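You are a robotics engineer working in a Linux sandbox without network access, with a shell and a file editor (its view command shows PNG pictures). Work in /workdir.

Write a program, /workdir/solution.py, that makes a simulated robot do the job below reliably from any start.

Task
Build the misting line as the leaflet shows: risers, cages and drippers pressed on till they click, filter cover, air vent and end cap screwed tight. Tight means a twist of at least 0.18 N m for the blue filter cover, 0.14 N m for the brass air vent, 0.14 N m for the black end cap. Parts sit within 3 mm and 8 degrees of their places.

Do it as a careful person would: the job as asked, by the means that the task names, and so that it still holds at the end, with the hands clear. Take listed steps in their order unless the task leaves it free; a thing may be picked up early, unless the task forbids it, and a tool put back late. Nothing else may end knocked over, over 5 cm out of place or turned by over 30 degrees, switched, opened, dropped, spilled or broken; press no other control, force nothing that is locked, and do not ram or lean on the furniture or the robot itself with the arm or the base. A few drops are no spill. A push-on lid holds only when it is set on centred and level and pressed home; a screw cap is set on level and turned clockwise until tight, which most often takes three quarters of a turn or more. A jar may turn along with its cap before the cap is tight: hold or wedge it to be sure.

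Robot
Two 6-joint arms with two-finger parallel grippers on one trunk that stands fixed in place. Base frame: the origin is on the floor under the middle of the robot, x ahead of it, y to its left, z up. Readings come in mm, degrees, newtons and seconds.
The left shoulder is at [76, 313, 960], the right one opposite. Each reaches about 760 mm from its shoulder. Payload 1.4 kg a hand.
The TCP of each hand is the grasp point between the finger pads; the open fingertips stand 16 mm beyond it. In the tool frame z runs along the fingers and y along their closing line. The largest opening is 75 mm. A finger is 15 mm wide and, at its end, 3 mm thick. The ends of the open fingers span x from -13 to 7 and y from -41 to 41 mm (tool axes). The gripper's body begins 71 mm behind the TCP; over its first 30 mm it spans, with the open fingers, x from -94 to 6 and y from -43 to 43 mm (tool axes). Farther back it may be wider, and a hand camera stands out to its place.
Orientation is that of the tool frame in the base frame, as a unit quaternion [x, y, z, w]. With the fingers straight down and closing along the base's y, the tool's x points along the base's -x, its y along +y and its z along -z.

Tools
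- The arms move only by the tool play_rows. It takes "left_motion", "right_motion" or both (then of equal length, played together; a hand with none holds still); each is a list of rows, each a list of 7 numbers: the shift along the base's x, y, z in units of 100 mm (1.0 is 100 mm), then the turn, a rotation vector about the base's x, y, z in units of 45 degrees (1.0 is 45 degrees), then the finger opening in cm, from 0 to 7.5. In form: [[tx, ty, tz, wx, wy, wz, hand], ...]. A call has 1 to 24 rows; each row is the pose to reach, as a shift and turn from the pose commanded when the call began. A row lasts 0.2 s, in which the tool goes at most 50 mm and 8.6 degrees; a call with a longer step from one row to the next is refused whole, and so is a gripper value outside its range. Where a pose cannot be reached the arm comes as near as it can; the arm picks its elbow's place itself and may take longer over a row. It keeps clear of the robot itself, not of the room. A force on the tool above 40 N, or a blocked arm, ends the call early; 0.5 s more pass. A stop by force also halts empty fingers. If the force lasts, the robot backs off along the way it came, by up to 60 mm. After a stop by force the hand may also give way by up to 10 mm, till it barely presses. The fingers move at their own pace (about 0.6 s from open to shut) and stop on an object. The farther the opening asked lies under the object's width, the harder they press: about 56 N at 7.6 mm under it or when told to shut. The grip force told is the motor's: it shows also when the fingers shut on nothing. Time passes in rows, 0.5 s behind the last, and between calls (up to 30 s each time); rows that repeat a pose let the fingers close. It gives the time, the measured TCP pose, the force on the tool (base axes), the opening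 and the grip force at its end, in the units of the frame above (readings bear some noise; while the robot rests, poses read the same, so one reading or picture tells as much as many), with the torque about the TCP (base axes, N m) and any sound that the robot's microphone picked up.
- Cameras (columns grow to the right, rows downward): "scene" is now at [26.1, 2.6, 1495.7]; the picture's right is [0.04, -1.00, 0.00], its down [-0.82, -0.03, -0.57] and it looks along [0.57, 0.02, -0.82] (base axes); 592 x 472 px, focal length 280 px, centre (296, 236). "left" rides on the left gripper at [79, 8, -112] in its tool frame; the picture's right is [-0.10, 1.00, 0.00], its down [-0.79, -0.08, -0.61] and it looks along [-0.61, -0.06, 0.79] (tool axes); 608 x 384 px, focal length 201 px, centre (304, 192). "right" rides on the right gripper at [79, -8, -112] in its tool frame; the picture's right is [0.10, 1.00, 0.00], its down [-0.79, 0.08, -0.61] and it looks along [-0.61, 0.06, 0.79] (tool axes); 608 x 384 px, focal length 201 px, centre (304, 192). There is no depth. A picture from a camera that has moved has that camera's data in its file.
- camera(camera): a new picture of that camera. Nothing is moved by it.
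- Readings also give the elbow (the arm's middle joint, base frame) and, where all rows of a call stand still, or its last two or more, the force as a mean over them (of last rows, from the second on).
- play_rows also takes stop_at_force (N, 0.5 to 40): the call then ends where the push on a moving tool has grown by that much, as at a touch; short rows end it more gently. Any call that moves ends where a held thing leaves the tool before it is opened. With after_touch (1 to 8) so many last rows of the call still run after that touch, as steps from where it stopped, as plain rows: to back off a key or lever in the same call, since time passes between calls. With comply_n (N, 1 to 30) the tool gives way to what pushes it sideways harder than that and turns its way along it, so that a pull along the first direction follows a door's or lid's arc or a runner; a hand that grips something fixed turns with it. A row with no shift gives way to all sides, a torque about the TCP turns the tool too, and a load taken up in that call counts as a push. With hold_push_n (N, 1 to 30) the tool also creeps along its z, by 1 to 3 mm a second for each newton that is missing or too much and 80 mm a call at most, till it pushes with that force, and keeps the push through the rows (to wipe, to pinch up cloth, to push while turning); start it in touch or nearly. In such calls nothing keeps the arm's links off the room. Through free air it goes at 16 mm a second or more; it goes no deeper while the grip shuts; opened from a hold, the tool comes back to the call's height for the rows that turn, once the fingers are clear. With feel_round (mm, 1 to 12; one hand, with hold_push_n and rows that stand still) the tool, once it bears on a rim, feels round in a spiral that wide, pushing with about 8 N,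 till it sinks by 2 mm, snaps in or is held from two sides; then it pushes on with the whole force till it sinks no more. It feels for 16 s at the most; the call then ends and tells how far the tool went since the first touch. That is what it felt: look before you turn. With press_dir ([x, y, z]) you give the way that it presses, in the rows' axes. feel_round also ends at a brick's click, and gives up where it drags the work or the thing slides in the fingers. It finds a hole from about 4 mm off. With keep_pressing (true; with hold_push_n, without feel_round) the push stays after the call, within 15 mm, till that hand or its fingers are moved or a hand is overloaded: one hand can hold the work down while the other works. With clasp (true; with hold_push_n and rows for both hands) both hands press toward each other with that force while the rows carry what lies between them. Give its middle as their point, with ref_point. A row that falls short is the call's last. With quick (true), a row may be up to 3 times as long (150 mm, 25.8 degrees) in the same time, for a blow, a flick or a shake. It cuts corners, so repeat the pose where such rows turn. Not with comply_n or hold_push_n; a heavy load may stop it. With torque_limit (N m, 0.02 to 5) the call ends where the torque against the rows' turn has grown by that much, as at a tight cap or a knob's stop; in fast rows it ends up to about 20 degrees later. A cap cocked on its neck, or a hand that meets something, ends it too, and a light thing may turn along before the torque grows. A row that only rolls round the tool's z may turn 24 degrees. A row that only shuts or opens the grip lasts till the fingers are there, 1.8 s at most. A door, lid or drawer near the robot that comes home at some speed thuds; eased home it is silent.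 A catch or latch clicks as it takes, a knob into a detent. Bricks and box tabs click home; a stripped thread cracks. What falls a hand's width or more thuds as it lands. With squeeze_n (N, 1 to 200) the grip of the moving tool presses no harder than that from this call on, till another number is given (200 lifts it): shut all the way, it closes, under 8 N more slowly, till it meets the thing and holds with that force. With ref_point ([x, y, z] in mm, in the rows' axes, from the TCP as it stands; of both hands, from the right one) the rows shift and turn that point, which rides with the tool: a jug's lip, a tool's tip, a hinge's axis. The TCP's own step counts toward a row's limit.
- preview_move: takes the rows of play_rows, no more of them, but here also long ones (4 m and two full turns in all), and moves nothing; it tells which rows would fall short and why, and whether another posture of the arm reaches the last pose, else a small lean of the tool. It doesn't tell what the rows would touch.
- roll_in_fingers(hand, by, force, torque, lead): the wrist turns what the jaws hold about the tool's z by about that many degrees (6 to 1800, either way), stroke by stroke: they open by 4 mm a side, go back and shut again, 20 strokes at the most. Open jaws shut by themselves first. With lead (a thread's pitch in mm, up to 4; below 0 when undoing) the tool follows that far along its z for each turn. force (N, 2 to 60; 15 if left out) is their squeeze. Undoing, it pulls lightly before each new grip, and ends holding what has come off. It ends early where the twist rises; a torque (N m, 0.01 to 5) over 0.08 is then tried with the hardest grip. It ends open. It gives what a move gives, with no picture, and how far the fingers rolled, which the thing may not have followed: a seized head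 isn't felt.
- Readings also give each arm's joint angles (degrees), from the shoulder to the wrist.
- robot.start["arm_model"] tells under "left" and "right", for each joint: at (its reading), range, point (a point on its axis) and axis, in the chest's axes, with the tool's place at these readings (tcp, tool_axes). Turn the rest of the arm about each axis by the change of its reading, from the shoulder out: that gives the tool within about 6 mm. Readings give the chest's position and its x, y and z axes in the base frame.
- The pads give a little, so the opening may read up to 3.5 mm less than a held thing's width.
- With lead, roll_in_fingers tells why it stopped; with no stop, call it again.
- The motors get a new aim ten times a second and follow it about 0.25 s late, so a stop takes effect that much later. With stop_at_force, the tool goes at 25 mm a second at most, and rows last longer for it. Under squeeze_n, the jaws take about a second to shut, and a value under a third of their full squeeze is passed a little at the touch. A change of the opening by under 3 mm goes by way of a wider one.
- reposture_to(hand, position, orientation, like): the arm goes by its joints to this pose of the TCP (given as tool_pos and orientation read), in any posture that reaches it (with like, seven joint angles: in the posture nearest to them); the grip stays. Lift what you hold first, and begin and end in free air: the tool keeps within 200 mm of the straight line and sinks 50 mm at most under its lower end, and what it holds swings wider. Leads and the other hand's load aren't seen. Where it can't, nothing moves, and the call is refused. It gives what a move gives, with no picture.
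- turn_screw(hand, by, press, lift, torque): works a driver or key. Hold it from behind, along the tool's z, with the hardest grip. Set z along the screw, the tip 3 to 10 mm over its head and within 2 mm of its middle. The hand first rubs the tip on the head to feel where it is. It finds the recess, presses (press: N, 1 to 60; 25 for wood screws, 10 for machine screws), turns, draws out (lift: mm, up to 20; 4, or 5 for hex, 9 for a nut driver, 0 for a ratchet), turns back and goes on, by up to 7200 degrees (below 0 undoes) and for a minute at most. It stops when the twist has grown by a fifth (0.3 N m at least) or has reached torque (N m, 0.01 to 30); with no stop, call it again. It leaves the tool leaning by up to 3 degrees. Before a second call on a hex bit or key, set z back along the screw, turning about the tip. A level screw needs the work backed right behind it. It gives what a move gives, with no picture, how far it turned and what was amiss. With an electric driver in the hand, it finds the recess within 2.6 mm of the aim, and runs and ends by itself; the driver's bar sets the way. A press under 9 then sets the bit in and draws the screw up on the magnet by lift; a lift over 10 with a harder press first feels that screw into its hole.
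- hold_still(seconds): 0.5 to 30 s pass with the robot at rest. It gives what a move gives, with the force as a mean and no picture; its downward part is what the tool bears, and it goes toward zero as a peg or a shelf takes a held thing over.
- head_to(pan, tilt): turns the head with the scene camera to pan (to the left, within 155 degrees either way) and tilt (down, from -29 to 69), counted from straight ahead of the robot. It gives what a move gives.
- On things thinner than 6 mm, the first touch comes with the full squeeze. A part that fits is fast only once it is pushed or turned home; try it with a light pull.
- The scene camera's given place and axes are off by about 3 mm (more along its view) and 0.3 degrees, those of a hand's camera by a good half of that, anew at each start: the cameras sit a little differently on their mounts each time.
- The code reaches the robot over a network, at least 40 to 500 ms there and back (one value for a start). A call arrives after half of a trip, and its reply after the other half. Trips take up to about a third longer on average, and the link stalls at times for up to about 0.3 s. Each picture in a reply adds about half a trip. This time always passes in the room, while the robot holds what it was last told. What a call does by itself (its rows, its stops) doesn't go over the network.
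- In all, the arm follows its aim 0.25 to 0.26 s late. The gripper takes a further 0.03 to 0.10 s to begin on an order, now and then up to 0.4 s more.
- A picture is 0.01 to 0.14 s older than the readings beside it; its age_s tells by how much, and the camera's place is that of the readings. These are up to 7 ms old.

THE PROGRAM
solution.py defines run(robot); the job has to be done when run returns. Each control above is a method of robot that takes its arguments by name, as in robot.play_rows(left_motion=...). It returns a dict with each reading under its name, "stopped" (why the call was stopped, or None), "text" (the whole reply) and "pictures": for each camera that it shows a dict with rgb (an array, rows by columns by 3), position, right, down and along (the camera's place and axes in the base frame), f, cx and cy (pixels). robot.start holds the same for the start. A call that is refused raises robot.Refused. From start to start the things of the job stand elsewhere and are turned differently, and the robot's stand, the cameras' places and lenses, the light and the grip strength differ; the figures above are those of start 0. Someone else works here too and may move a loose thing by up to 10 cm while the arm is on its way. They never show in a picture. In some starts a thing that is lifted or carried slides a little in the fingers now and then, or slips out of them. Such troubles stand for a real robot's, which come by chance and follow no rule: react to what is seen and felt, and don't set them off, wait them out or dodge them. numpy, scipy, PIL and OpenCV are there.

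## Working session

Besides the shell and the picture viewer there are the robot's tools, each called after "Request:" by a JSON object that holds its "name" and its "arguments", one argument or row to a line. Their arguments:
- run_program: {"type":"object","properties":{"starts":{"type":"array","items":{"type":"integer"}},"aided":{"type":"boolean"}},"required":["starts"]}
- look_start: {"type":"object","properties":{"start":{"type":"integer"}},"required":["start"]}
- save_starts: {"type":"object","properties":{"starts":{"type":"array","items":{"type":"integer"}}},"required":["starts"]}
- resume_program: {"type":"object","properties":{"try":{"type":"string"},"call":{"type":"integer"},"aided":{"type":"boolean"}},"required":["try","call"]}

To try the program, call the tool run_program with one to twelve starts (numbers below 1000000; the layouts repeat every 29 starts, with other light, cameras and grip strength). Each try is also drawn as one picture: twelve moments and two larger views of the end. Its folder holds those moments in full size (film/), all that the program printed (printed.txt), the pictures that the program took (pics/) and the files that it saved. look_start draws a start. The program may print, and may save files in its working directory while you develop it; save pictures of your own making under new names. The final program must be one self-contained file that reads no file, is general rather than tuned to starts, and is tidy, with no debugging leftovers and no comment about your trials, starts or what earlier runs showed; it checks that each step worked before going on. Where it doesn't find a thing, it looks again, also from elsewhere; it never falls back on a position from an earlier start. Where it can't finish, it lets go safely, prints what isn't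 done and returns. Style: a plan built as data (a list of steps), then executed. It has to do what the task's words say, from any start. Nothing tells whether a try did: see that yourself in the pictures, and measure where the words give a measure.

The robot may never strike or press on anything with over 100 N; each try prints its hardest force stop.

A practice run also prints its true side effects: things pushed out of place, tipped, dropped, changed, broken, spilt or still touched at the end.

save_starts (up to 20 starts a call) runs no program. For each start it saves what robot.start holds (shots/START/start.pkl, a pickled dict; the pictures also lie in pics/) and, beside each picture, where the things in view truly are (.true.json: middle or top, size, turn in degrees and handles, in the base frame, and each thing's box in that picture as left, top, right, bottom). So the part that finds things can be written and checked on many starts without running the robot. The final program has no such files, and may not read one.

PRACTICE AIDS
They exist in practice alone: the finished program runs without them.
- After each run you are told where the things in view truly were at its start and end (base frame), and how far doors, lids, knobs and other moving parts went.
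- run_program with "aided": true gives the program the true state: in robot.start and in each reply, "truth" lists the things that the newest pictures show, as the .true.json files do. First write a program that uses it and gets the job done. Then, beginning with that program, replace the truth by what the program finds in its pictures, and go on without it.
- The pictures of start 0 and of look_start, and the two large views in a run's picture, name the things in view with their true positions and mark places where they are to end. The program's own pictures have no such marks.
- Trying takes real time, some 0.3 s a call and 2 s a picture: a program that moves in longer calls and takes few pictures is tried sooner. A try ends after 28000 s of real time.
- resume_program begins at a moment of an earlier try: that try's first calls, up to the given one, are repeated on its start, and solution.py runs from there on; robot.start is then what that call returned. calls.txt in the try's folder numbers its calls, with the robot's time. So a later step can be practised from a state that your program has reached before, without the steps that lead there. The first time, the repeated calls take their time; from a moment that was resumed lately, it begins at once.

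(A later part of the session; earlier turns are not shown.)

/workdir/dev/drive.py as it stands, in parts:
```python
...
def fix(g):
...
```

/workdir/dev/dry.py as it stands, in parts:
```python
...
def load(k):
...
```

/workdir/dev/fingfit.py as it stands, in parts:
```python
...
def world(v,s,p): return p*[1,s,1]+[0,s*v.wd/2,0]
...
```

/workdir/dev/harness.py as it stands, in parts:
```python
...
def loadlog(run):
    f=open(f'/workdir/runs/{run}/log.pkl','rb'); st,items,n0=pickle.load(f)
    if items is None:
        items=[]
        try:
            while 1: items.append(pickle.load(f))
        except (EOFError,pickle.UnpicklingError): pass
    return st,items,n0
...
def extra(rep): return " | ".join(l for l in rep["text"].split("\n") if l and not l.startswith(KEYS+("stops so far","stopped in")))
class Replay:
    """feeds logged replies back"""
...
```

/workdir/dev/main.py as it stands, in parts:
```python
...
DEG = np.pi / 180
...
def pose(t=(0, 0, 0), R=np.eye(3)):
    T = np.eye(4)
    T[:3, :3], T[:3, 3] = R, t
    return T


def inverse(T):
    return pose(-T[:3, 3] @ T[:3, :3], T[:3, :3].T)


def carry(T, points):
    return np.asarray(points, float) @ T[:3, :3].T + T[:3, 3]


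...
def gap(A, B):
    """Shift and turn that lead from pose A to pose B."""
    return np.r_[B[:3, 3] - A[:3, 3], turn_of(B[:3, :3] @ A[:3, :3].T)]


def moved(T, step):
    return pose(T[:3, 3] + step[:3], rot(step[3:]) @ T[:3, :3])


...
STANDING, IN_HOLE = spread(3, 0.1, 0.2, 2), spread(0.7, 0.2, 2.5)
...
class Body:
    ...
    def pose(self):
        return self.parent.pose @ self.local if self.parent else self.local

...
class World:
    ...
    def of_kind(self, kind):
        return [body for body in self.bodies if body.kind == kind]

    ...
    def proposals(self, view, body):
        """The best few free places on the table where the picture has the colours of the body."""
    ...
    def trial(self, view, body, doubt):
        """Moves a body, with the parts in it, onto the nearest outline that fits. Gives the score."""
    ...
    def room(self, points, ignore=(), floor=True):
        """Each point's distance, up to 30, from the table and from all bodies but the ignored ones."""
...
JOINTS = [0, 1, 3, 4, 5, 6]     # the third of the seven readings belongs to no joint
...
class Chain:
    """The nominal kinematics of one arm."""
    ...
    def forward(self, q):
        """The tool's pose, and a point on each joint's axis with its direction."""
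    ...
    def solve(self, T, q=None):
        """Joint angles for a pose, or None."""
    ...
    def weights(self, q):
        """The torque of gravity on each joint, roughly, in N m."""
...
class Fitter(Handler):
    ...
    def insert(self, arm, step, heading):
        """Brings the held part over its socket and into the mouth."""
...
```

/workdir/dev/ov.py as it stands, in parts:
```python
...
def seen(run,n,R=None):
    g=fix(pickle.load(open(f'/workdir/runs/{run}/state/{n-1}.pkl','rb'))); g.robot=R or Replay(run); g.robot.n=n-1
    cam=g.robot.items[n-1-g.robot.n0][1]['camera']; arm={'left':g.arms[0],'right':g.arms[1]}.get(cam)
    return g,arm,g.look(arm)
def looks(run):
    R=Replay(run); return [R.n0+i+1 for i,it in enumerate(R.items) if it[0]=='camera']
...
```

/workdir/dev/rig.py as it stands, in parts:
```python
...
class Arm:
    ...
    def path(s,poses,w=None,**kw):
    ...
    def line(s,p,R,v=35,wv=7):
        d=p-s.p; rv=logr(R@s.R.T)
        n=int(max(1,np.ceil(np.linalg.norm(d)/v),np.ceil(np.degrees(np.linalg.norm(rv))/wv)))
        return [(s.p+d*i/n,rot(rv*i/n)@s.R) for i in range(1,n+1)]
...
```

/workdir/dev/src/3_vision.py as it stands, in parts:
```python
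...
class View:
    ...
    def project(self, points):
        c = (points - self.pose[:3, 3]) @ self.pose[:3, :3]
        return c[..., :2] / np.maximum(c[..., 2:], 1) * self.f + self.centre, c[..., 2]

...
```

View /workdir/tmp/a.png

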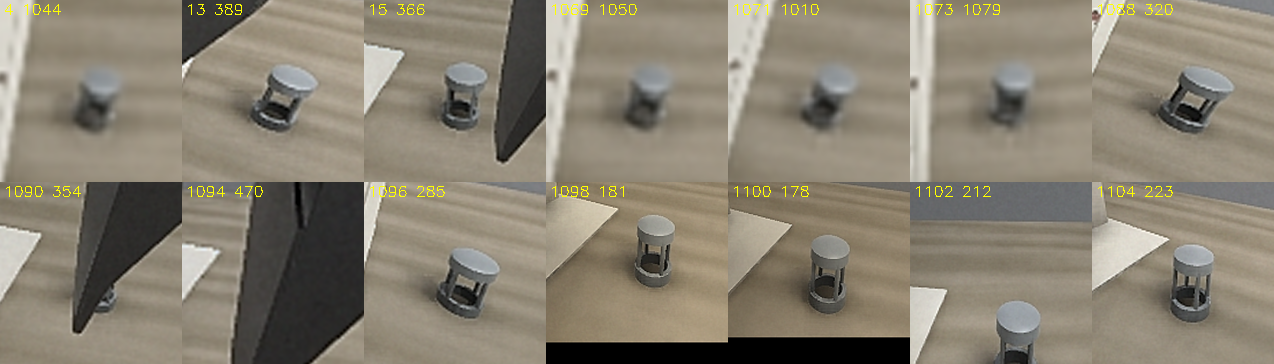

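```bash
cd /workdir/dev; cat > ../tmp/cagew.py <<'P'
import sys; sys.path.insert(0,'/workdir/dev')
from ov import *
run='045_start3018'; R=Replay(run)
for n in (4,13,15,1069,1088,1096,1098,1100,1104):
    g,arm,v=seen(run,n,R); w=g.world
    b=[c for c in w.of_kind('cage') if not c.fitted][-1]; lf=w.of_kind('leaflet')[0]
    print(n,'leaflet',lf.known and (lf.pose[:3,3].round(),round(np.degrees(np.arctan2(lf.pose[1,0],lf.pose[0,0]))),lf.score),'not_at',b.not_at,'lost',b.lost_at, 'room',w.room(np.array([[780,-278,761.]]),floor=False))
    if not w.line.known: continue
    b.parent=b.local=None; out=[]
    for colour,b.local in w.proposals(v,b):
        p=b.local[:2,3].round(); s=w.trial(v,b,STANDING*1.7); out.append(f'{p} c{colour:.2f} s{s:.2f}')
    print('    ',' | '.join(out))
    b.local=pose([776,-280,740]); print('    direct',round(w.trial(v,b,STANDING*1.7),2),b.local[:3,3].round(1))
    uv,z=v.project(carry(b.local,np.array([[0,0,42.],[-14,0,37],[-14,0,4]]))); print('    rgb',[v.rgb[int(y),int(x)].round() for x,y in uv if y<v.corner[1]])
P
python3 ../tmp/cagew.py; sed -n 1,208p src/3_vision.py | grep -n -E "def resemblance|def nearness|class View" -A22 | head -110
```

```text
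4 leaflet False not_at [] lost [550.   0. 740.] room [30.]
13 leaflet (array([810.,  -4., 740.]), -99, 0.8870495431332884) not_at [array([ 772.18, -279.47])] lost [ 772.2  -279.47  760.94] room [30.]
     [567. 315.] c0.33 s0.14 | [684. 426.] c0.30 s0.28 | [714. 387.] c0.30 s0.00 | [ 816. -294.] c0.29 s0.31 | [540. 240.] c0.27 s0.45 | [525. 255.] c0.27 s0.42
    direct 0.77 [ 773.6 -283.4  740. ]
    rgb [array([169., 173., 180.], dtype=float32), array([111., 113., 116.], dtype=float32), array([61., 61., 61.], dtype=float32)]
15 leaflet (array([809.,  -4., 740.]), -99, 0.8851045186140858) not_at [array([ 772.18, -279.47])] lost [ 772.2  -279.47  760.94] room [30.]
     [684.  81.] c0.24 s0.26 | [ 717. -279.] c0.18 s0.26 | [684. 237.] c0.17 s0.10
    direct 0.76 [ 774.6 -283.7  740. ]
    rgb [array([149., 155., 157.], dtype=float32), array([101., 103., 101.], dtype=float32), array([70., 70., 67.], dtype=float32)]
1069 leaflet (array([805.,  -7., 740.]), -100, 0.9402346286492973) not_at [array([ 772.18, -279.47])] lost [ 772.2  -279.47  760.94] room [30.]
     [681. -39.] c0.43 s0.60 | [678. -18.] c0.42 s0.19 | [714. 282.] c0.39 s0.49 | [714. 225.] c0.33 s0.35 | [702.  93.] c0.30 s0.49 | [699. 117.] c0.28 s0.00
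    direct 0.69 [ 775.3 -283.8  740. ]
    rgb [array([139., 144., 145.], dtype=float32), array([123., 126., 127.], dtype=float32), array([63., 60., 53.], dtype=float32)]
1088 leaflet (array([806.,  -7., 740.]), -99, 0.9686979772785214) not_at [array([ 772.18, -279.47])] lost [ 772.2  -279.47  760.94] room [30.]
     [765. 405.] c0.37 s0.25 | [747. 375.] c0.32 s0.27 | [654. 354.] c0.27 s0.26 | [480. 393.] c0.25 s0.12 | [684.   3.] c0.25 s0.52 | [531. 390.] c0.24 s0.15
    direct 0.71 [ 772.2 -283.1  740. ]
    rgb [array([158., 164., 167.], dtype=float32), array([105., 108., 107.], dtype=float32), array([80., 80., 79.], dtype=float32)]
1096 leaflet (array([806.,  -7., 740.]), -99, 0.9431514872003116) not_at [array([ 772.18, -279.47])] lost [ 772.2  -279.47  760.94] room [30.]
     [798. 354.] c0.47 s0.21 | [786. 255.] c0.45 s0.00 | [708. 102.] c0.38 s0.22 | [741. 378.] c0.32 s0.25 | [747. 273.] c0.31 s0.18 | [ 834. -294.] c0.29 s0.16
    direct 0.75 [ 772.2 -283.3  740. ]
    rgb [array([157., 163., 168.], dtype=float32), array([105., 108., 108.], dtype=float32), array([69., 71., 70.], dtype=float32)]
1098 leaflet (array([806.,  -7., 740.]), -99, 0.44671626435358286) not_at [array([ 772.18, -279.47])] lost [ 772.2  -279.47  760.94] room [30.]
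     [ 813. -288.] c0.36 s0.34
    direct 0.15 [ 784.1 -286.8  740. ]
    rgb [array([125., 113.,  90.], dtype=float32), array([55., 51., 42.], dtype=float32), array([159., 141., 114.], dtype=float32)]
1100 leaflet (array([806.,  -7., 740.]), -99, 0.8235804899851933) not_at [array([ 772.18, -279.47])] lost [ 772.2  -279.47  760.94] room [30.]
     
    direct 0.69 [ 783.9 -284.6  740.2]
    rgb [array([143., 143., 137.], dtype=float32), array([99., 97., 91.], dtype=float32), array([73., 72., 68.], dtype=float32)]
1104 leaflet (array([983., 230., 739.]), -107, 0.2908320451633767) not_at [array([ 772.18, -279.47])] lost [ 772.2  -279.47  760.94] room [30.]
     [678. -36.] c0.28 s0.19 | [723.  69.] c0.27 s0.26 | [ 762. -207.] c0.24 s0.08 | [726.  93.] c0.24 s0.31 | [ 780. -210.] c0.23 s0.12 | [744. 171.] c0.23 s0.22
    direct 0.72 [ 773.7 -286.8  740. ]
    rgb [array([163., 167., 171.], dtype=float32), array([106., 106., 108.], dtype=float32), array([80., 79., 80.], dtype=float32)]
17:class View:
18-    """A picture, with its colours balanced on the table's top."""
19-
20-    def __init__(self, picture, camera):
21-        self.camera, self.pose, self.f = camera, camera.pose, picture["f"]
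22-        self.centre = np.array([picture["cx"], picture["cy"]]) - 0.5
23-        self.corner = np.array(picture["rgb"].shape[1::-1]) - 1
24-        self.rgb = self.balanced(np.asarray(picture["rgb"], np.float32))
25-        self.light = cv2.GaussianBlur((self.rgb / 255) ** 2.2, (0, 0), 0.6)
26-        self.slopes, self.solids = {}, []
27-
28-    def balanced(self, rgb):
29-        tone = np.log((rgb[2::4, 2::4] + 1) / TABLE_TOP)
30-        rays = self.rays(np.argwhere(tone[..., 0] < np.inf)[:, ::-1] * 4 + 2).reshape(tone.shape)
31-        floor = self.pose[:3, 3] + rays * (TABLE - self.pose[2, 3]) / np.minimum(rays[..., 2:], -0.01)
32-        table = (np.abs(floor[..., :2] - [550, 0]) < [200, 500]).all(2)
33-        gain = np.zeros(3)
34-        for tint, bright in ((0.35, 0.55), (0.15, 0.4), (0.09, 0.35)):
35-            plain = table & (np.ptp(tone - gain, axis=2) < tint) & (np.abs((tone - gain).mean(2)) < bright)
36-            gain = np.median(tone[plain], axis=0) if plain.sum() > 60 else gain
37-        near = cv2.GaussianBlur(np.dstack([(tone - gain) * plain[..., None], plain]), (0, 0), 5)
38-        gain = gain + near[..., :3] / (near[..., 3:] + 0.03)
39-        return rgb * cv2.resize(np.exp(-gain).astype(np.float32), rgb.shape[1::-1])
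--
142:def nearness(rgb, colour, luma=0.3, chroma=None):
143-    """0 to 1 for each pixel: how near it is to the colour."""
144-    colour = np.log(np.add(colour, 12, dtype=np.float32))
145-    d = np.log(rgb + 12) - colour
146-    mean, chroma = d.mean(-1), chroma or 0.08 + 0.45 * colour.std(-1)
147-    return np.exp(-0.5 * (((d - mean[..., None]) ** 2).sum(-1) / chroma ** 2 + (mean / luma) ** 2))
148-
149-
150:def resemblance(rgb, colour):
151-    """0 to 1 for each pixel: how much more it looks like the colour than like the table."""
152-    near = nearness(rgb, colour)
153-    return near / (near + nearness(rgb, TABLE_TOP, 0.25, 0.06) + 0.15)
154-
155-
156-def cast(solids, eye, rays):
157-    """Distance, number and colour of the first of the solids, (pieces, pose), that each ray meets."""
158-    depth = np.where(rays[:, 2] < -0.02, (TABLE - eye[2]) / np.minimum(rays[:, 2], -0.02), 1e4)
159-    who, rgb = np.full(len(rays), -1), np.tile(np.array(TABLE_TOP, float), (len(rays), 1))
160-    for number, (pieces, T) in enumerate(solids):
161-        o, d = carry(inverse(T), eye), rays @ T[:3, :3]
162-        for piece in pieces:
163-            to = piece.middle - o
164-            clear = to @ to - piece.size ** 2
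165-            near = np.flatnonzero(d @ to > (np.sqrt(clear) if clear > 0 else -np.inf))
166-            if len(near):
167-                t, colour, normal = piece.hit(o, d[near])
168-                first = t < depth[near]
169-                near = near[first]
170-                depth[near], who[near] = t[first], number
171-                rgb[near] = colour[first] * (0.72 + piece.sky * normal[first] @ T[2, :3])[:, None]
172-    return depth, who, rgb
```

```bash
cd /workdir/dev; cat > ../tmp/stops.py <<'P'
import sys; sys.path.insert(0,'/workdir/dev')
from ov import *
run='045_start3018'; R=Replay(run); L=looks(run)
for n in [n for n in L if 1096<n<1273 or n<16]:
    try: g=fix(pickle.load(open(f'/workdir/runs/{run}/state/{n-1}.pkl','rb')))
    except Exception as e: continue
    lf=g.world.of_kind('leaflet')[0]; key=(lf.known and tuple((lf.pose[:2,3]/10).round()),)
    if n<16: print(n,[(b.known and b.pose[:2,3].round().tolist(),b.sure,b.misses,b.score) for b in g.world.of_kind('cage')])
    elif key!=globals().get('last'): print(n,'leaflet',lf.known and lf.pose[:3,3].round(),lf.score,lf.misses)
    last=key
for n in (1197,1198,1218,1219,1228,1229,1244,1245,1254,1255,1271,1272):
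    nm,kw,rep=R.items[n-1]
    if nm!='camera': print(n,nm,len(kw.get('right_motion',[])),rep['right_tool_pos'],rep['right_force'],rep.get('right_joint angles'),rep['right_elbow'],extra(rep)[:80], rep['stopped'] and rep['stopped'][:90])
P
python3 ../tmp/stops.py; ls ../runs/045_start3018/film
```

```text
4 [(False, True, 0, None), (False, True, 0, None), (False, True, 0, None)]
6 [([396.0, -187.0], False, 0, None), ([567.0, -301.0], False, 0, None), ([772.0, -279.0], False, 0, None)]
8 [([394.0, -187.0], True, 0, 0.780565720826428), ([565.0, -301.0], True, 0, 0.850828802029585), ([772.0, -279.0], False, 0, None)]
10 [([394.0, -188.0], True, 0, None), ([566.0, -300.0], True, 0, None), (False, False, 1, 0.15644332132367222)]
13 [([394.0, -188.0], True, 0, 0.7754177779174467), ([566.0, -301.0], True, 0, 0.8493672017083129), (False, False, 1, None)]
15 [([394.0, -189.0], True, 0, None), ([566.0, -302.0], True, 0, 0.6700873060889828), (False, False, 1, None)]
1098 leaflet [806.  -7. 740.] 0.9431514872003115 0
1104 leaflet [983. 230. 739.] 0.029914170816744745 0
1109 leaflet [809.  -6. 740.] 0.15704266256135266 0
1113 leaflet [814.   6. 740.] 0.7627814224723198 0
1120 leaflet False 0.3723373852555407 1
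1122 leaflet [809.  -7. 740.] None 0
1231 leaflet [ 725. -356.  740.] 0.11941792666188925 0
1233 leaflet [810.  -7. 740.] 0.21327283545938924 0
1258 leaflet False 0.16908612104473292 2
1260 leaflet [954. 442. 740.] None 0
1269 leaflet [810.  -8. 740.] 0.05185659271721441 0
1271 leaflet [ 793. -390.  740.] 0.12689285664274258 0
1197 play_rows 4 [561.5, -431.1, 801.4] [-28.5, 6.4, -5.0] [-14.3, 72.0, 0.0, 30.8, 68.0, 92.1, 3.2] [322.9, -367.0, 1040.7]  None
1198 play_rows 12 [563.3, -431.2, 798.7] [4.1, -2.0, 0.1] [-14.2, 71.9, 0.0, 31.7, 66.8, 92.1, 3.2] [322.9, -366.0, 1042.0]  stopped in row 1 (right hand): the arm was blocked; the commanded pose is now the measured
1219 play_rows 10 [570.4, -438.3, 824.5] [4.5, -1.2, -0.2] [-14.7, 69.3, 0.0, 31.0, 66.9, 91.2, -1.5] [318.0, -367.9, 1053.1]  stopped in row 2 (right hand): the force on the tool passed its limit at 40 N (the reading
1229 play_rows 17 [329.7, -425.7, 1032.6] [1.5, -0.8, 2.1] [-27.0, -11.9, 0.0, 105.6, 57.2, 79.2, -28.3] [28.9, -284.1, 1218.0]  stopped in row 17 (right hand): the arm was blocked; the commanded pose is now the measure
1244 play_rows 4 [658.1, -63.6, 893.0] [-18.9, -2.7, -3.5] [12.4, 71.2, 0.0, 26.8, 40.0, 43.0, -40.0] [324.0, -242.1, 1045.2]  None
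1245 play_rows 15 [647.2, -64.5, 861.4] [2.9, 0.3, -0.5] [12.8, 71.9, 0.0, 30.6, 39.8, 44.1, -39.4] [324.0, -240.0, 1042.3]  stopped in row 2 (right hand): the force on the tool passed its limit at 40 N (the reading
1255 play_rows 10 [709.7, -291.3, 807.4] [4.9, -1.3, -2.8] [-5.6, 75.3, 0.0, 34.0, 29.1, 58.3, -24.7] [334.0, -327.0, 1027.1]  stopped in row 8 (right hand): the force on the tool passed its limit at 40 N (the reading
1272 play_rows 10 [719.3, -259.3, 855.7] [5.6, 0.5, 1.0] [8.7, 71.1, 0.0, 32.5, 30.3, 114.0, 12.8] [326.8, -258.9, 1045.0]  stopped in row 4 (right hand): the force on the tool passed its limit at 40 N (the reading
00_0s.png
01_82s.png
02_214s.png
03_433s.png
04_744s.png
05_1028s.png
06_1573s.png
07_2150s.png
08_2263s.png
09_2357s.png
10_2496s.png
11_2621s.png
```

```bash
cd /workdir/dev; cat > ../tmp/stops2.py <<'P'
import sys; sys.path.insert(0,'/workdir/dev')
from ov import *
run='045_start3018'; R=Replay(run); L=looks(run)
for n in list(range(1094,1105))+list(range(1190,1200))+list(range(1216,1220))+list(range(1240,1246)):
    nm,kw,rep=R.items[n-1]
    if nm=='play_rows':
        m=np.array(kw.get('right_motion',[[0]*7])); print(n,len(m),'shift',(m[-1,:3]*100).round(),'minz',(m[:,2].min()*100).round(),'->',rep['right_tool_pos'],rep['right_force'],rep.get('right_joint angles'),extra(rep)[:120])
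    elif nm=='camera':
        g=fix(pickle.load(open(f'/workdir/runs/{run}/state/{n-1}.pkl','rb'))); a=g.arms[1]
        print(n,'cam: believed-told',gap(a.told,a.pose)[:3].round(1),np.degrees(gap(a.told,a.pose)[3:]).round(1),'line',g.world.line.pose[:3,3].round(1))
    else: print(n,nm)
print(np.degrees(a.chain.limits))
P
python3 ../tmp/stops2.py; sed -n 1,95p src/5_arm.py
```

```text
1094 cam: believed-told [ -5.5 -10.8  -3.6] [ 0.3  4.6 -2.6] line [622.8 224.9 739.1]
1095 10 shift [161. 130.   7.] minz -1.0 -> [612.0, -111.2, 900.3] [-0.9, -0.9, 0.1] [19.3, 51.3, 0.0, 53.5, 39.4, 91.3, -1.1] 
1096 cam: believed-told [ -4.6 -15.  -14.1] [-0.2  5.3 -2.3] line [622.8 224.9 739.1]
1097 9 shift [ 137. -157.   -0.] minz -1.0 -> [745.7, -265.2, 895.4] [-6.2, 0.8, -0.8] [2.1, 68.0, 0.0, 33.1, 24.6, 84.6, -7.3] 
1098 cam: believed-told [ -5.2 -12.6 -21.3] [ 1.9  5.5 -2.1] line [622.8 224.9 739.1]
1099 5 shift [ 3. -2.  7.] minz 2.0 -> [748.9, -268.1, 898.0] [4.0, 0.3, -0.2] [2.2, 68.6, 0.0, 31.8, 24.5, 86.7, -5.7] 
1100 cam: believed-told [ -5.1 -10.5 -20.6] [ 1.9  5.4 -1.8] line [622.8 224.9 739.1]
1101 6 shift [-42.  14.   2.] minz 2.0 -> [707.9, -256.4, 899.7] [5.4, 0.6, -0.2] [6.6, 53.9, 0.0, 59.4, 12.7, 102.9, 7.8] 
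1102 cam: believed-told [ -2.6 -11.8 -19.1] [ 1.5  4.8 -1.9] line [622.8 224.9 739.1]
1103 8 shift [ -3. -34. -16.] minz -16.0 -> [705.2, -286.6, 891.1] [-0.8, 0.8, -0.3] [-1.6, 54.0, 0.0, 60.2, 13.4, 75.0, -16.4] 
1104 cam: believed-told [ -4.1 -10.1 -17.9] [ 2.2  5.7 -1.9] line [622.8 224.9 739.1]
1190 18 shift [-404. -129.  139.] minz 18.0 -> [344.4, -426.9, 1055.2] [2.2, -0.1, 0.9] [-25.4, -10.6, 0.0, 100.3, 58.3, 80.2, -29.1] 
1191 head_to
1192 cam: believed-told [-8.1  3.4 -6.3] [ 3.7  3.7 -2.6] line [623.1 224.1 739. ]
1193 14 shift [ 272.   11. -167.] minz -167.0 -> [606.5, -416.9, 878.5] [-3.9, -0.3, -1.2] [-8.4, 57.7, 0.0, 43.6, 56.8, 113.4, 48.5] 
1194 cam: believed-told [ -8.9  -6.8 -11.1] [ 2.   4.  -2.7] line [623.1 224.1 739. ]
1195 10 shift [  2. -30.  11.] minz 0.0 -> [589.3, -438.2, 851.3] [-26.2, 7.1, -8.2] [-14.2, 67.9, 0.0, 28.0, 66.1, 92.2, 3.2] 
1196 cam: believed-told [-11.   -3.4  -8.6] [ 2.5  4.7 -3. ] line [623.1 224.1 739. ]
1197 4 shift [-1.  0.  7.] minz -2.0 -> [561.5, -431.1, 801.4] [-28.5, 6.4, -5.0] [-14.3, 72.0, 0.0, 30.8, 68.0, 92.1, 3.2] 
1198 12 shift [ 72. -23.  94.] minz 4.0 -> [563.3, -431.2, 798.7] [4.1, -2.0, 0.1] [-14.2, 71.9, 0.0, 31.7, 66.8, 92.1, 3.2] 
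1199 4 shift [ 0.  1. 59.] minz 15.0 -> [562.5, -430.8, 862.0] [4.4, -1.9, 0.7] [-14.0, 60.8, 0.0, 39.1, 65.8, 92.7, 3.2] 
1216 cam: believed-told [ -6.6  -5.1 -12.2] [ 2.4  3.7 -2.8] line [623.1 224.1 739. ]
1217 10 shift [  0. -30.   3.] minz -0.0 -> [603.2, -446.3, 884.0] [-8.0, 2.9, -1.8] [-14.5, 66.6, 0.0, 23.9, 66.2, 91.7, -0.9] 
1218 cam: believed-told [-10.1  -1.7 -11.3] [ 2.9  4.5 -3.1] line [623.1 224.1 739. ]
1219 10 shift [ 30. -10.  17.] minz 3.0 -> [570.4, -438.3, 824.5] [4.5, -1.2, -0.2] [-14.7, 69.3, 0.0, 31.0, 66.9, 91.2, -1.5] 
1240 10 shift [ -4. -24.  -1.] minz -3.0 -> [644.4, -29.8, 950.9] [1.9, 0.7, -0.1] [25.7, 43.2, 0.0, 74.2, -1.9, 93.3, -0.3] 
1241 cam: believed-told [  2.3 -14.2 -22. ] [-0.1  5.5 -1.4] line [623.3 224.3 739.1]
1242 12 shift [ 28. -31. -47.] minz -47.0 -> [670.4, -59.6, 904.6] [-5.0, -0.2, -1.0] [12.5, 67.0, 0.0, 35.6, 29.1, 43.2, -39.7] 
1243 cam: believed-told [ -3.  -13.8 -18.4] [-0.1  7.2 -1.5] line [623.3 224.2 739.1]
1244 4 shift [-1. -0. 29.] minz 6.0 -> [658.1, -63.6, 893.0] [-18.9, -2.7, -3.5] [12.4, 71.2, 0.0, 26.8, 40.0, 43.0, -40.0] 
1245 15 shift [ 5. 51. 57.] minz -1.0 -> [647.2, -64.5, 861.4] [2.9, 0.3, -0.5] [12.8, 71.9, 0.0, 30.6, 39.8, 44.1, -39.4] 
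[[-148.  173.]
 [ -88.  118.]
 [   2.  175.]
 [ -88.   88.]
 [   2.  178.]
 [-118.  118.]]
# ---------------------------------------------------------------- the arms

JOINTS = [0, 1, 3, 4, 5, 6]     # the third of the seven readings belongs to no joint
FRICTION = np.radians([0.13, 0.45, 0.15, 0.2, 0.2, 0.15])       # how far each joint trails its aim
STIFFNESS = np.array([80, 80, 80, 10, 10, 10])      # N m per radian


class Chain:
    """The nominal kinematics of one arm."""

    def __init__(self, start, side):
        model = start["arm_model"][side]
        chest = pose(start["chest position"], np.transpose(start["chest axes"]))
        self.zero, self.limits = np.radians(model["at"])[JOINTS], np.radians(model["range"])[JOINTS]
        self.points = carry(chest, model["point"])[JOINTS]
        self.axes = unit(np.array(model["axis"])[JOINTS] @ chest[:3, :3].T)
        u, _, v = np.linalg.svd(chest[:3, :3] @ np.transpose(model["tool_axes"]))
        self.tool = pose(carry(chest, model["tcp"]), u @ v)
        self.span = np.linalg.norm(np.diff(self.points[1:4], axis=0), axis=1).sum()

    def forward(self, q):
        """The tool's pose, and a point on each joint's axis with its direction."""
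        R, t, points, axes = np.eye(3), np.zeros(3), [], []
        for point, axis, angle in zip(self.points, self.axes, q - self.zero):
            points.append(R @ point + t)
            axes.append(R @ axis)
            R = R @ rot(axis * angle)
            t = points[-1] - R @ point
        return pose(t, R) @ self.tool, np.array(points), np.array(axes)

    def solve(self, T, q=None):
        """Joint angles for a pose, or None."""
        if q is None:
            q = np.array([self.heading(T[:3, 3]) * self.axes[0, 2], 0.7, 1.4, 0.5, 1.57, 0])
        if np.linalg.norm(carry(T @ inverse(self.tool), self.points[3]) - self.points[1]) > self.span + 110:
            return None
        weight = np.array([1, 1, 1, 200, 200, 200])
        for _ in range(16):
            now, points, axes = self.forward(q)
            error = gap(now, T) * weight
            if np.abs(error).max() < 0.03:
                return q
            J = np.c_[np.cross(axes, now[:3, 3] - points), axes].T * weight[:, None]
            step = np.linalg.solve(J.T @ J + 4 * np.eye(6), J.T @ error)
            q = np.clip(q + step * min(1, 0.5 / np.abs(step).max()), *self.limits.T)
        return None

    def heading(self, point):
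        return np.arctan2(*(point - self.points[0])[1::-1])

    def weights(self, q):
        """The torque of gravity on each joint, roughly, in N m."""
        tool, points, axes = self.forward(q)
        masses = [(2, points[1:3].mean(0), 1.3), (3, points[2:4].mean(0), 1.0), (4, points[4], 0.4),
                  (5, points[5], 0.35), (6, carry(tool, [-35, 0, -95]), 0.75)]
        levers = np.cross(axes, UP)
        return sum(0.00981 * kg * (np.arange(6) < n) * (levers * (at - points)).sum(1) for n, at, kg in masses)


class Arm:
    """Where one hand truly is: its readings, and the joints' offset, play and sag and the stand's shift."""

    parent, known = None, True
    PLAY = 0.12 * DEG

    def __init__(self, world, start, side):
        self.world, self.side, self.chain = world, side, Chain(start, side)
        self.slot, self.errors = world.enrol(self, 21), np.zeros(21)
        self.errors[15] = 0.4 * DEG
        world.cov[self.slot, self.slot] = np.diag(np.r_[
            np.radians([0.4, 0.6, 0.7, 2.5, 1.2, 2.5]), [self.PLAY] * 6, np.radians([0, 0.06, 0.1, 0.3, 0.3, 0.3]),
            7, 7, 5] ** 2)
        self.fingers, self.camera, self.load = Body(world, "fingers"), Body(world, "camera"), None
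        self.fingers.put(self, np.eye(4), np.zeros((6, 6)))
        self.q, self.width, self.bias, self.pictures = np.radians(start[side + "_joint angles"])[JOINTS], None, 0, 0
        self.update(start)
        R = self.reading[:3, :3].T @ picture_pose(start["pictures"][side])[:3, :3]
        self.mount = pose((79, 7.7 if side == "left" else -7.7, -112.4), R)
        self.camera.put(self, self.mount, spread(1.2, 2.2, 0.2, 0.2))
        self.opening, self.lead, self.gripped = self.width, np.zeros(6), None
        world.arms.append(self)

    def update(self, reply):
        """Takes in the readings of a reply; joints that have moved have a new play."""
        side, cov = self.side, self.world.cov
        self.told = pose(reply[side + "_tool_pos"], Rotation.from_quat(reply[side + "_orientation"]).as_matrix())
        self.reading = pose(self.bias + np.zeros(3)) @ self.told
        self.force, self.torque = np.array(reply[side + "_force"]), np.array(reply[side + "_torque"])
        before, self.q = self.q, np.radians(reply[side + "_joint angles"])[JOINTS]
        travel = np.abs(self.q - before)
        kept, play = np.exp(-travel / (1.5 * DEG)), self.slot.start + np.arange(6, 12)
        self.errors[6:12] *= kept
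        cov[play] *= kept[:, None]
        cov[:, play] *= kept
        cov[play, play] += (1 - kept ** 2) * self.PLAY ** 2
```

```bash
cd /workdir/dev; cat > ../tmp/stops3.py <<'P'
import sys; sys.path.insert(0,'/workdir/dev')
from ov import *
run='045_start3018'; R=Replay(run); ch=Chain(R.start,'right')
def told(rep): return pose(rep['right_tool_pos'],Rotation.from_quat(rep['right_orientation']).as_matrix())
C=None
for n,(nm,kw,rep) in enumerate(R.items,1):
    if nm=='camera' or rep is None: continue
    if nm=='reposture_to' and kw['hand']=='right': C=pose(kw['position'],Rotation.from_quat(kw['orientation']).as_matrix())
    if nm=='play_rows' and 'right_motion' in kw:
        if C is not None:
            m=np.array(kw['right_motion'][-1]); C=moved(C,np.r_[m[:3]*100,m[3:6]*45*DEG])
        q=np.radians(rep['right_joint angles'])[JOINTS]
        if n>1090 and C is not None and (q[1]>60*DEG or rep['stopped']):
            qc=ch.solve(C@inverse(told(rep))@ch.forward(q)[0],q); T,P,A=ch.forward(q)
            tau=np.cross(A,T[:3,3]-P)@rep['right_force']/1000+A@rep['right_torque']
            print(n,rep['t'],'q',np.degrees(q).round(),'q-cmd',None if qc is None else np.degrees(q-qc).round(1),'tau',tau.round(1),'g',ch.weights(q)[1:3].round(1),'STOP'*bool(rep['stopped']))
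        if rep['stopped']: C=told(rep)
P
python3 ../tmp/stops3.py; python3 - <<'P'
import sys; sys.path.insert(0,'/workdir/dev')
from drive import *
st,items,n0=loadlog('045_start3018'); print(items[1194][2]['text']); print(items[1197][2]['text'][-500:])
P
```

```text
1097 2241.4 q [ 2. 68. 33. 25. 85. -7.] q-cmd [ 0.  -0.5  1.  -0.3 -0.2 -0. ] tau [ 0.7  0.9  1.4  1.2 -0.2  0.1] g [14.   6.4] 
1099 2243.8 q [ 2. 69. 32. 24. 87. -6.] q-cmd [-0.   0.2  0.4  0.1 -0.2 -0.2] tau [ 0.1 -0.1 -0.5 -0.6  0.  -0. ] g [14.   6.4] 
1108 2268.1 q [ 2. 68. 34. 23. 89. -4.] q-cmd [-0.1 -0.6  0.9 -0.8 -0.1 -0.1] tau [ 0.   1.   1.3  1.2 -0.   0. ] g [14.   6.4] 
1114 2283.7 q [-14.  65.  25.  65.  88.  -8.] q-cmd [ 0.3 -0.5  0.1 -0.6  0.3  0.2] tau [ 0.3  0.6  0.8  0.9 -0.1  0. ] g [13.   5.6] 
1178 2415.3 q [-1. 65. 38. 21. 85. -7.] q-cmd [ 0.1 -0.1 -0.8  0.5  0.   0.3] tau [ 0.2  1.   1.5  1.3 -0.1  0.1] g [13.8  6.4] 
1180 2418.0 q [-10.  64.  44.  15.  56. -26.] q-cmd [0.3 0.4 0.3 0.1 0.4 0.1] tau [ 0.4  0.5  0.4  0.1 -0.   0. ] g [13.7  6.4] 
1182 2422.0 q [ 10.  60.  38.  21. 122.  16.] q-cmd [-0.2 -0.1 -0.   0.1 -0.2 -0.3] tau [-0.4  0.3  0.4  0.3  0.2 -0. ] g [13.5  6.4] 
1184 2425.4 q [ 17.  65.  29.  34. 135.  31.] q-cmd [-0.3  0.2 -1.1  0.1 -0.2 -0.2] tau [-0.6  0.1  0.7  0.9  0.5 -0.2] g [13.6  6.2] 
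1186 2428.8 q [ 3. 68. 36. 22. 87. -6.] q-cmd [ 0.2 -0.3  0.3 -0.1  0.3  0.2] tau [-0.2  0.2 -0.1 -0.2  0.   0. ] g [13.9  6.4] 
1188 2431.8 q [ -7.  71.  30.  27.  50. -31.] q-cmd [ 0.2 -0.8  4.5 -0.4  0.   0.3] tau [ 1.4  2.4  3.   2.6 -0.9  0.5] g [14.   6.3] 
1195 2454.6 q [-14.  68.  28.  66.  92.   3.] q-cmd None tau [ 0.1  7.2  7.9  6.8 -0.1 -0. ] g [13.1  5.5] 
1197 2457.5 q [-14.  72.  31.  68.  92.   3.] q-cmd None tau [-0.5  7.   8.1  7.   0.1 -0.1] g [13.1  5.3] 
1198 2458.3 q [-14.  72.  32.  67.  92.   3.] q-cmd None tau [-0.4 -0.8 -1.1 -1.1  0.1 -0.1] g [13.1  5.3] STOP
1199 2459.9 q [-14.  61.  39.  66.  93.   3.] q-cmd [-0.1  0.9 -2.6  2.4 -0.2 -0.1] tau [-0.3 -0.8 -1.2 -1.1  0.1 -0.1] g [12.6  5.5] 
1202 2466.2 q [ 1. 64. 40. 20. 88. -5.] q-cmd [ 0.  -1.1 -0.  -0.7 -0.1  0.2] tau [ 0.3  0.4  0.2  0.  -0.   0. ] g [13.8  6.4] 
1204 2468.4 q [ -3.  69.  31.  26.  77. -15.] q-cmd [-0.  -1.3  0.8 -1.3 -0.6  0.3] tau [ 0.1  1.   1.4  1.2 -0.1  0.1] g [14.   6.4] 
1210 2482.2 q [ -7.  69.  25.  37.  58. -34.] q-cmd [-0.1 -1.5 -1.2 -0.9 -0.9  1. ] tau [ 0.1  0.1  0.5  0.7 -0.2  0.1] g [13.8  6.2] 
1217 2503.1 q [-15.  67.  24.  66.  92.  -1.] q-cmd None tau [ 0.4  1.6  2.1  2.1 -0.1  0.1] g [13.1  5.6] 
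1219 2504.9 q [-15.  69.  31.  67.  91.  -2.] q-cmd None tau [ 0.  -0.5 -1.  -1.1  0.   0. ] g [13.   5.4] STOP
1223 2511.5 q [ 2. 61. 37. 34. 89. -5.] q-cmd [-0.1 -2.6  2.  -3.2 -0.1  0.2] tau [ 0.3  0.8  1.4  1.3 -0.1  0.1] g [13.4  6.3] 
1225 2514.2 q [ -7.  60.  47.  27.  60. -33.] q-cmd [-0.3  1.  -2.3  0.1 -1.4  1.2] tau [ 0.1 -0.2 -0.1 -0.  -0.   0. ] g [13.3  6.2] 
1227 2517.8 q [  5.  67.  27.  41. 100.   7.] q-cmd [-0.2 -2.1  0.7 -2.2  0.1 -0.6] tau [-0.2 -0.8  0.2  0.8  0.1 -0. ] g [13.7  6.2] 
1229 2528.4 q [-27. -12. 106.  57.  79. -28.] q-cmd [-0.3 -0.3 -5.3  2.2 -1.   0.1] tau [ 0.  -0.4 -1.  -0.6 -0.  -0.1] g [4.1 5.8] STOP
1234 2537.9 q [-16.  60.  35.  60.  89.  -7.] q-cmd [ 0.  -0.7  2.7 -1.3 -0.2  0.5] tau [ 0.2  1.   1.5  1.4 -0.   0.1] g [12.8  5.7] 
1238 2554.1 q [ 35.  62.  35.  29. 134.  27.] q-cmd [ 0.1 -2.3  5.1 -1.7 -0.7  1. ] tau [ 0.3 -0.   0.3  0.3  0.  -0. ] g [13.4  6.2] 
1242 2561.4 q [ 12.  67.  36.  29.  43. -40.] q-cmd [ 0.5 -1.6  5.1 -2.   0.6 -0.3] tau [ 1.1  0.9  1.1  0.9 -0.5  0.2] g [13.7  6.2] 
1244 2563.9 q [ 12.  71.  27.  40.  43. -40.] q-cmd None tau [ 2.8  3.4  4.1  3.7 -1.2  0.7] g [13.8  6. ] 
1245 2565.1 q [ 13.  72.  31.  40.  44. -39.] q-cmd None tau [-0.5  0.  -0.3 -0.5  0.3 -0.1] g [13.7  6. ] STOP
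1247 2567.7 q [ 12.  64.  39.  34.  41. -36.] q-cmd [ 0.1  0.7 -1.2  1.3  0.2 -0.3] tau [-0.2 -0.3 -0.9 -0.9  0.3 -0.2] g [13.4  6.1] 
1249 2574.0 q [ 16.  68.  28.  38. 135.  33.] q-cmd [-0.2 -0.1  1.   0.  -0.3 -0.3] tau [-0.1 -0.  -0.5 -0.7 -0.2  0.1] g [13.7  6.1] 
1253 2579.4 q [ 3. 69. 29. 26. 92.  0.] q-cmd [ 0.1 -2.   3.4 -2.1  0.1  0.1] tau [-0.9  1.3  1.5  1.3  0.2 -0.1] g [14.   6.4] 
1255 2582.6 q [ -6.  75.  34.  29.  58. -25.] q-cmd [ 1.7  0.6 12.   0.3  6.2  4.9] tau [-0.9  1.  -0.  -0.6  0.5 -0.2] g [14.   6.1] STOP
1256 2584.2 q [ -6.  72.  33.  38.  58. -25.] q-cmd [-0.1 -5.3 14.6 -4.9  0.1  0.1] tau [ 2.8  6.   7.8  6.8 -1.3  0.9] g [13.8  6. ] 
1257 2586.8 q [ 1. 67. 32. 24. 82. -9.] q-cmd None tau [-0.4 -0.5 -0.4 -0.2  0.1 -0. ] g [13.9  6.4] 
1259 2590.7 q [ 16.  64.  42.  25. 134.  33.] q-cmd None tau [-1.1  0.7  1.   0.8  0.4 -0.2] g [13.5  6.2] 
1261 2593.7 q [ 5. 70. 30. 26. 97.  4.] q-cmd None tau [-0.6 -0.   0.5  0.7  0.2 -0. ] g [14.1  6.4] 
1263 2596.9 q [ -6.  67.  33.  33.  60. -31.] q-cmd None tau [ 0.3  0.2  0.4  0.4 -0.1  0.1] g [13.7  6.2] 
1268 2611.8 q [ 4. 68. 34. 24. 96.  3.] q-cmd None tau [-0.6  0.5  0.9  0.8  0.2 -0.1] g [14.   6.4] 
1270 2614.9 q [ 11.  67.  30.  26. 123.  18.] q-cmd None tau [-0.9  2.3  2.5  2.   0.5 -0.3] g [13.8  6.3] 
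1272 2616.8 q [  9.  71.  32.  30. 114.  13.] q-cmd None tau [ 0.1 -1.2 -1.4 -1.2 -0.2  0.1] g [13.9  6.2] STOP
t: 2454.6
left_tool_pos: [321.7, 425.3, 1015.1]
left_orientation: [0.014, 0.972, 0.012, 0.233]
left_force: [1.0, 0.7, -0.9]
left_torque: [0.01, 0.0, 0.01]
left_width: 37.1
left_gripper_force: 0.0
left_joint angles: [-28.2, -9.9, 0.0, 106.7, 58.6, 78.5, -27.4]
left_elbow: [38.1, 288.1, 1220.0]
right_tool_pos: [589.3, -438.2, 851.3]
right_orientation: [0.153, 0.976, -0.033, 0.154]
right_force: [-26.2, 7.1, -8.2]
right_torque: [-0.01, -0.08, -0.02]
right_width: 37.8
right_gripper_force: 0.1
right_joint angles: [-14.2, 67.9, 0.0, 28.0, 66.1, 92.2, 3.2]
right_elbow: [317.0, -364.9, 1058.9]
right joints allow a turn about the tool's z of: [110.0, -120.0]
chest position: [0.1, 0.1, 960.1]
chest axes: [[1.0, 0.0, 0.0], [0.0, 1.0, 0.0], [0.0, 0.0, 1.0]]
head pan, tilt: [0.0, 52.0]
force: [4.1, -2.0, 0.1]
right_torque: [0.04, 0.01, 0.03]
right_width: 37.8
right_gripper_force: 0.0
right_joint angles: [-14.2, 71.9, 0.0, 31.7, 66.8, 92.1, 3.2]
right_elbow: [322.9, -366.0, 1042.0]
right joints allow a turn about the tool's z of: [110.0, -120.0]
chest position: [0.1, 0.1, 960.1]
chest axes: [[1.0, 0.0, 0.0], [0.0, 1.0, 0.0], [0.0, 0.0, 1.0]]
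head pan, tilt: [0.0, 52.0]
stops so far: 1
stopped in row 1 (right hand): the arm was blocked; the commanded pose is now the measured one
```

```bash
cd /workdir/dev; cat > ../tmp/stretch.py <<'P'
import sys,glob,bisect; sys.path.insert(0,'/workdir/dev')
from drive import *
def told(rep,s): return pose(rep[s+'_tool_pos'],Rotation.from_quat(rep[s+'_orientation']).as_matrix())
for d in sorted(sum((glob.glob(f'/workdir/runs/{b}_*') for b in sys.argv[1:]),[])):
    run=d.split('/')[-1]; st,items,n0=loadlog(run)
    heads=[(int(l.split('state ')[1].split()[0]),l[3:].split(' state')[0]) for l in open(d+'/log.txt') if l.startswith('## ')]
    ch={s:Chain(st,s) for s in('left','right')}; C={s:told(st,s) for s in ch}; worst={}; drift=0
    for n,(nm,kw,rep) in enumerate(items,1):
        if nm=='camera' or rep is None: continue
        for s in ch:
            if nm=='reposture_to' and kw['hand']==s: C[s]=pose(kw['position'],Rotation.from_quat(kw['orientation']).as_matrix())
            if nm=='play_rows' and s+'_motion' in kw:
                q=np.radians(rep[s+'_joint angles'])[JOINTS]; fixT=inverse(told(rep,s))@ch[s].forward(q)[0]; lo=q[2]/DEG; qc=q
                for m in np.array(kw[s+'_motion'])[::-1][::2]:
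                    T=moved(C[s],np.r_[m[:3]*100,m[3:6]*45*DEG]); r=ch[s].solve(T@fixT,qc)
                    if r is None: lo=-1; break
                    qc=r; lo=min(lo,r[2]/DEG)
                m=np.array(kw[s+'_motion'][-1]); C[s]=moved(C[s],np.r_[m[:3]*100,m[3:6]*45*DEG])
                if rep['stopped']: C[s]=told(rep,s)
                step=([h for h in heads if h[0]<n] or [(0,'survey')])[-1][1]
                if lo<27 and lo<worst.get(step,(99,))[0]: worst[step]=(round(lo),n,round(gap(C[s],told(rep,s))[2]))
    print(run,worst,flush=True); del items
P
python3 ../tmp/stretch.py 045 & python3 ../tmp/stretch.py 039 > ../tmp/s39.txt; wait; cat ../tmp/s39.txt
```

```text
045_start3017 {}
045_start3018 {'blue spinner': (16, 942, 5), 'blue cage': (-1, 1195, -41)}
045_start3020 {}
045_start3021 {}
045_start3022 {}
045_start3023 {}
045_start3024 {}
045_start3026 {}
045_start3027 {}
045_start3029 {}
045_start3030 {}
045_start3034 {}
039_start2030 {}
039_start2031 {}
039_start2032 {'blue cage': (22, 1062, 18)}
039_start2034 {}
039_start2035 {}
039_start2041 {}
039_start2048 {}
039_start2050 {}
039_start2051 {}
039_start2052 {}
039_start2053 {}
039_start2054 {}
```

```bash
cd /workdir/dev; sed -n 268,291p ../runs/045_start3018/log.txt | cut -c1-170; grep -A14 "## blue cage" ../runs/039_start2032/log.txt | cut -c1-170; sed -n 88,112p ../runs/045_start3018/log.txt | cut -c1-150; grep -h -o "elbow=[0-9.]*" ../runs/0{38,39,45}_*/log.txt | cut -d= -f2 | sort -n | awk '{a[NR]=$1} END{print NR,a[1],a[3],a[10],a[30],a[100],a[300]}'
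```

```text
## blue spinner state 907 t=1922.5 real=1701 cpu=128
  [907] way arm=right cost=0.41 angles=[45.0 30.7 26.1] sign=0.71
  [910] hover part=spinner:0.80 moved=[0.01 0.02 0.01]
  [915] around part=spinner:0.61 off=[-0.5 -0.72 -4.7]
  [917] rest off=[-0.28 -0.18 -0.83] elbow=119.10
  [918] grip width=13.90
  [920] held part=spinner:0.66 width=13.90 shift=[0.64 0.28 0.22 -0.22 -0.1 0.22]
  [923] held part=spinner:0.56 width=13.90 shift=[-0.05 -0.21 0.08 0.09 -0.2 -0.09]
  [931] held part=spinner:0.61 width=13.90 shift=[0.06 -0.24 0.7 0.67 -6.1 -0.63]
  [936] in aim=[1.7 0.13 4.9] nod=[0.22 0.15 -6.1] at=[0.22 0.15 -6.1] want=[0 0] force=[-2.2 -0.8 -0.1] elbow=38.20
  [939] push n=2 at=[-1.2 2.5 -0.85] force=[2.6 0.3 4.4] part=spinner:0.49
  [943] left part=spinner:0.26 at=[0 0 -0] lean=[0 0]
  [943] trouble step=blue spinner what=out of reach
  [946] way arm=right cost=0.16 angles=[50.0 26.1 26.1] sign=0.77
  [949] hover part=spinner:0.85 moved=[0.26 -0.38 -0.47]
  [956] around part=spinner:0.49 off=[-1.1 -1.5 -1.5]
  [963] rest off=[1.2 -0.55 0.79] elbow=72.40
  [964] grip width=14.60
  [966] held part=spinner:0.47 width=14.60 shift=[-0.21 0.07 -0.17 -0.1 0.25 0.11]
  [968] held part=spinner:0.56 width=14.60 shift=[0.01 -0 -0.04 0.04 0.05 -0.05]
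  [975] held part=spinner:0.61 width=14.60 shift=[0.05 0.04 -0.03 -0.12 0.19 0.14]
  [979] in aim=[0.47 0.11 3.7] nod=[-0.11 -0.18 -1.4] at=[-1.0 -0.66 -7.1] want=[0 0] force=[1.1 0.8 0.5] elbow=69.40
  [982] push n=2 at=[0.39 -0.85 -0.57] force=[0.4 -0.5 1.9] part=spinner:0.78
  [986] left part=spinner:0.80 at=[0.44 0.29 -0.03] lean=[0.79 0.52]
## blue cage state 1046 t=2162.7 real=1642 cpu=91
  [1046] way arm=right cost=0.59 angles=[58.0 1.6 26.3] sign=0.85
  [1048] hover part=cage:0.75 moved=[0.06 -0.01 -0]
  [1057] around part=cage:0.65 off=[0.93 0.32 0.68]
  [1058] rest off=[0.45 -0.31 0.28] elbow=47.60
  [1059] grip width=27.80
  [1061] held part=cage:0.71 width=27.80 shift=[-0.47 -0.17 -0.03 0.22 0.45 -0.34]
  [1064] held part=cage:0.79 width=27.80 shift=[-0.1 -0.1 0.08 0.08 0.02 -0.13]
  [1072] held part=cage:0.56 width=27.80 shift=[0 -0.03 0.01 -0 0.09 0]
  [1077] rim aim=[0.31 0.16 2.7] nod=[1.5 0.82 -1.0] at=[1.4 1.1 -1.8] want=[0 0] force=[1.1 0.4 1.1] elbow=84.20
  [1085] rim aim=[-0.48 0.11 4.4] nod=[-0.56 -0.42 0.48] at=[-1.3 -0.64 -1.5] want=[-0.72 -0.46] force=[-0.4 -0.1 0.1] elbow=84.40
  [1088] held part=cage:0.52 width=27.80 shift=[-0.04 0.01 0.07 -0 0.03 0.01]
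  [1093] in aim=[-0.15 -0.07 2.9] nod=[-1.1 0.2 -1.1] at=[-1.5 0.16 -5.0] want=[-0.22 -0.14] force=[1.2 0 0] elbow=84.90
  [1095] push n=2 at=[0.22 -1.3 -2.3] force=[-0.6 0.3 2.1] heard=snap part=cage:0.52
  [1099] left part=cage:0.67 at=[-0.15 -0.08 0.06] lean=[-0.02 0.21]
## vent state 353 t=836.2 real=703 cpu=40
  [353] way arm=left cost=2.50 angles=[40.0 -24.0 10.3] sign=0.64
  [357] hover part=vent:0.83 moved=[0.04 0.14 -0.03]
  [363] around part=vent:0.66 off=[-0.69 0.76 -1.4]
  [365] rest off=[-0.16 -0.33 -0.47] elbow=143.60
  [366] grip width=23.40
  [367] trouble step=vent what=the vent has slipped out
  [367] LOST part=vent:0.66 at=[391.4 153.0 759.2]
  [378] examine spot=[386.6 153.3 752.0] views=3 found=True fit=[0.44 0.82 1.6] foot=[387.5 154.5 739.6] axis=[0 -0.01 1.0]
  [384] verify scores=[0.82 0.83 0.8] foot=[387.0 154.6 740.7] axis=[0.01 -0.01 1.0]
  [384] way arm=left cost=2.49 angles=[40.0 -24.0 10.3] sign=0.64
  [386] hover part=vent:0.87 moved=[0.33 -0.17 -0.02]
  [390] around part=vent:0.72 off=[0.71 -0.96 -1.4]
  [392] rest off=[-0.11 0.5 -0.12] elbow=145.50
  [393] grip width=23.40
  [394] trouble step=vent what=the vent has slipped out
  [394] LOST part=vent:0.72 at=[385.1 155.3 761.6]
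  [405] examine spot=[378.5 157.2 752.0] views=3 found=True fit=[0.44 0.82 1.7] foot=[380.1 157.4 739.4] axis=[0.01 -0 1.0]
  [411] verify scores=[0.84 0.84 0.83] foot=[379.5 157.5 740.6] axis=[0.01 -0 1.0]
  [411] way arm=left cost=2.49 angles=[40.0 -24.1 10.3] sign=0.64
  [413] hover part=vent:0.86 moved=[0.33 -0.09 -0.01]
  [419] around part=vent:0.69 off=[-0.46 -0.23 -1.1]
  [421] rest off=[-0.24 -0.3 -0.22] elbow=147.70
  [422] grip width=23.50
  [424] held part=vent:0.79 width=23.50 shift=[0.14 -0.16 -0.2 -0.03 0.11 0.02]
1829 38.20 40.70 48.70 53.30 60.20 65.30
```

```bash
cd /workdir/dev; cat > ../tmp/leaf.py <<'P'
import sys,glob; sys.path.insert(0,'/workdir/dev')
from drive import *
for d in sorted(sum((glob.glob(f'/workdir/runs/{b}_*') for b in sys.argv[1:]),[])):
    S=sorted(int(os.path.basename(f)[:-4]) for f in glob.glob(d+'/state/*.pkl')); out=[]; last=None; miss=''
    for n in S[1:9]+S[9::12]:
        g=pickle.load(open(f'{d}/state/{n}.pkl','rb')); lf=g.world.of_kind('leaflet')[0]
        p=lf.pose[:2,3] if lf.known else np.zeros(2)
        if last is None or np.linalg.norm(p-last)>20: out.append(f'{n}:{p.round().astype(int).tolist()}')
        last=p
    print(d.split('start')[1],' '.join(out[:7]),open(d+'/log.txt').readline().split('missing=')[1].strip())
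P
python3 ../tmp/leaf.py 038 039 045
```

```text
1018 5:[816, -4] []
1021 5:[843, -11] []
1022 5:[853, -39] []
1023 5:[843, 31] []
1024 5:[813, -66] []
1025 5:[852, 31] []
1027 5:[809, 2] []
1028 5:[872, 7] []
1029 5:[829, -63] []
1031 5:[826, 128] []
1032 5:[836, -40] 164:[0, 0] 727:[845, -69] []
1034 5:[818, 90] []
2030 5:[861, 74] []
2031 5:[800, 78] []
2032 5:[812, -4] ['cage']
2034 5:[842, 88] []
2035 5:[875, 24] []
2041 5:[875, 50] []
2048 5:[844, 110] []
2050 5:[807, 40] []
2051 5:[792, 97] []
2052 5:[861, 70] []
2053 5:[859, 97] []
2054 5:[842, -25] []
3017 5:[779, 82] []
3018 5:[804, -5] ['cage']
3020 5:[831, 79] []
3021 5:[871, 24] []
3022 5:[834, -10] []
3023 5:[852, -35] []
3024 5:[842, 30] []
3026 5:[859, 31] []
3027 5:[882, 44] []
3029 5:[875, 17] []
3030 5:[846, -68] []
3034 5:[848, 112] []
```

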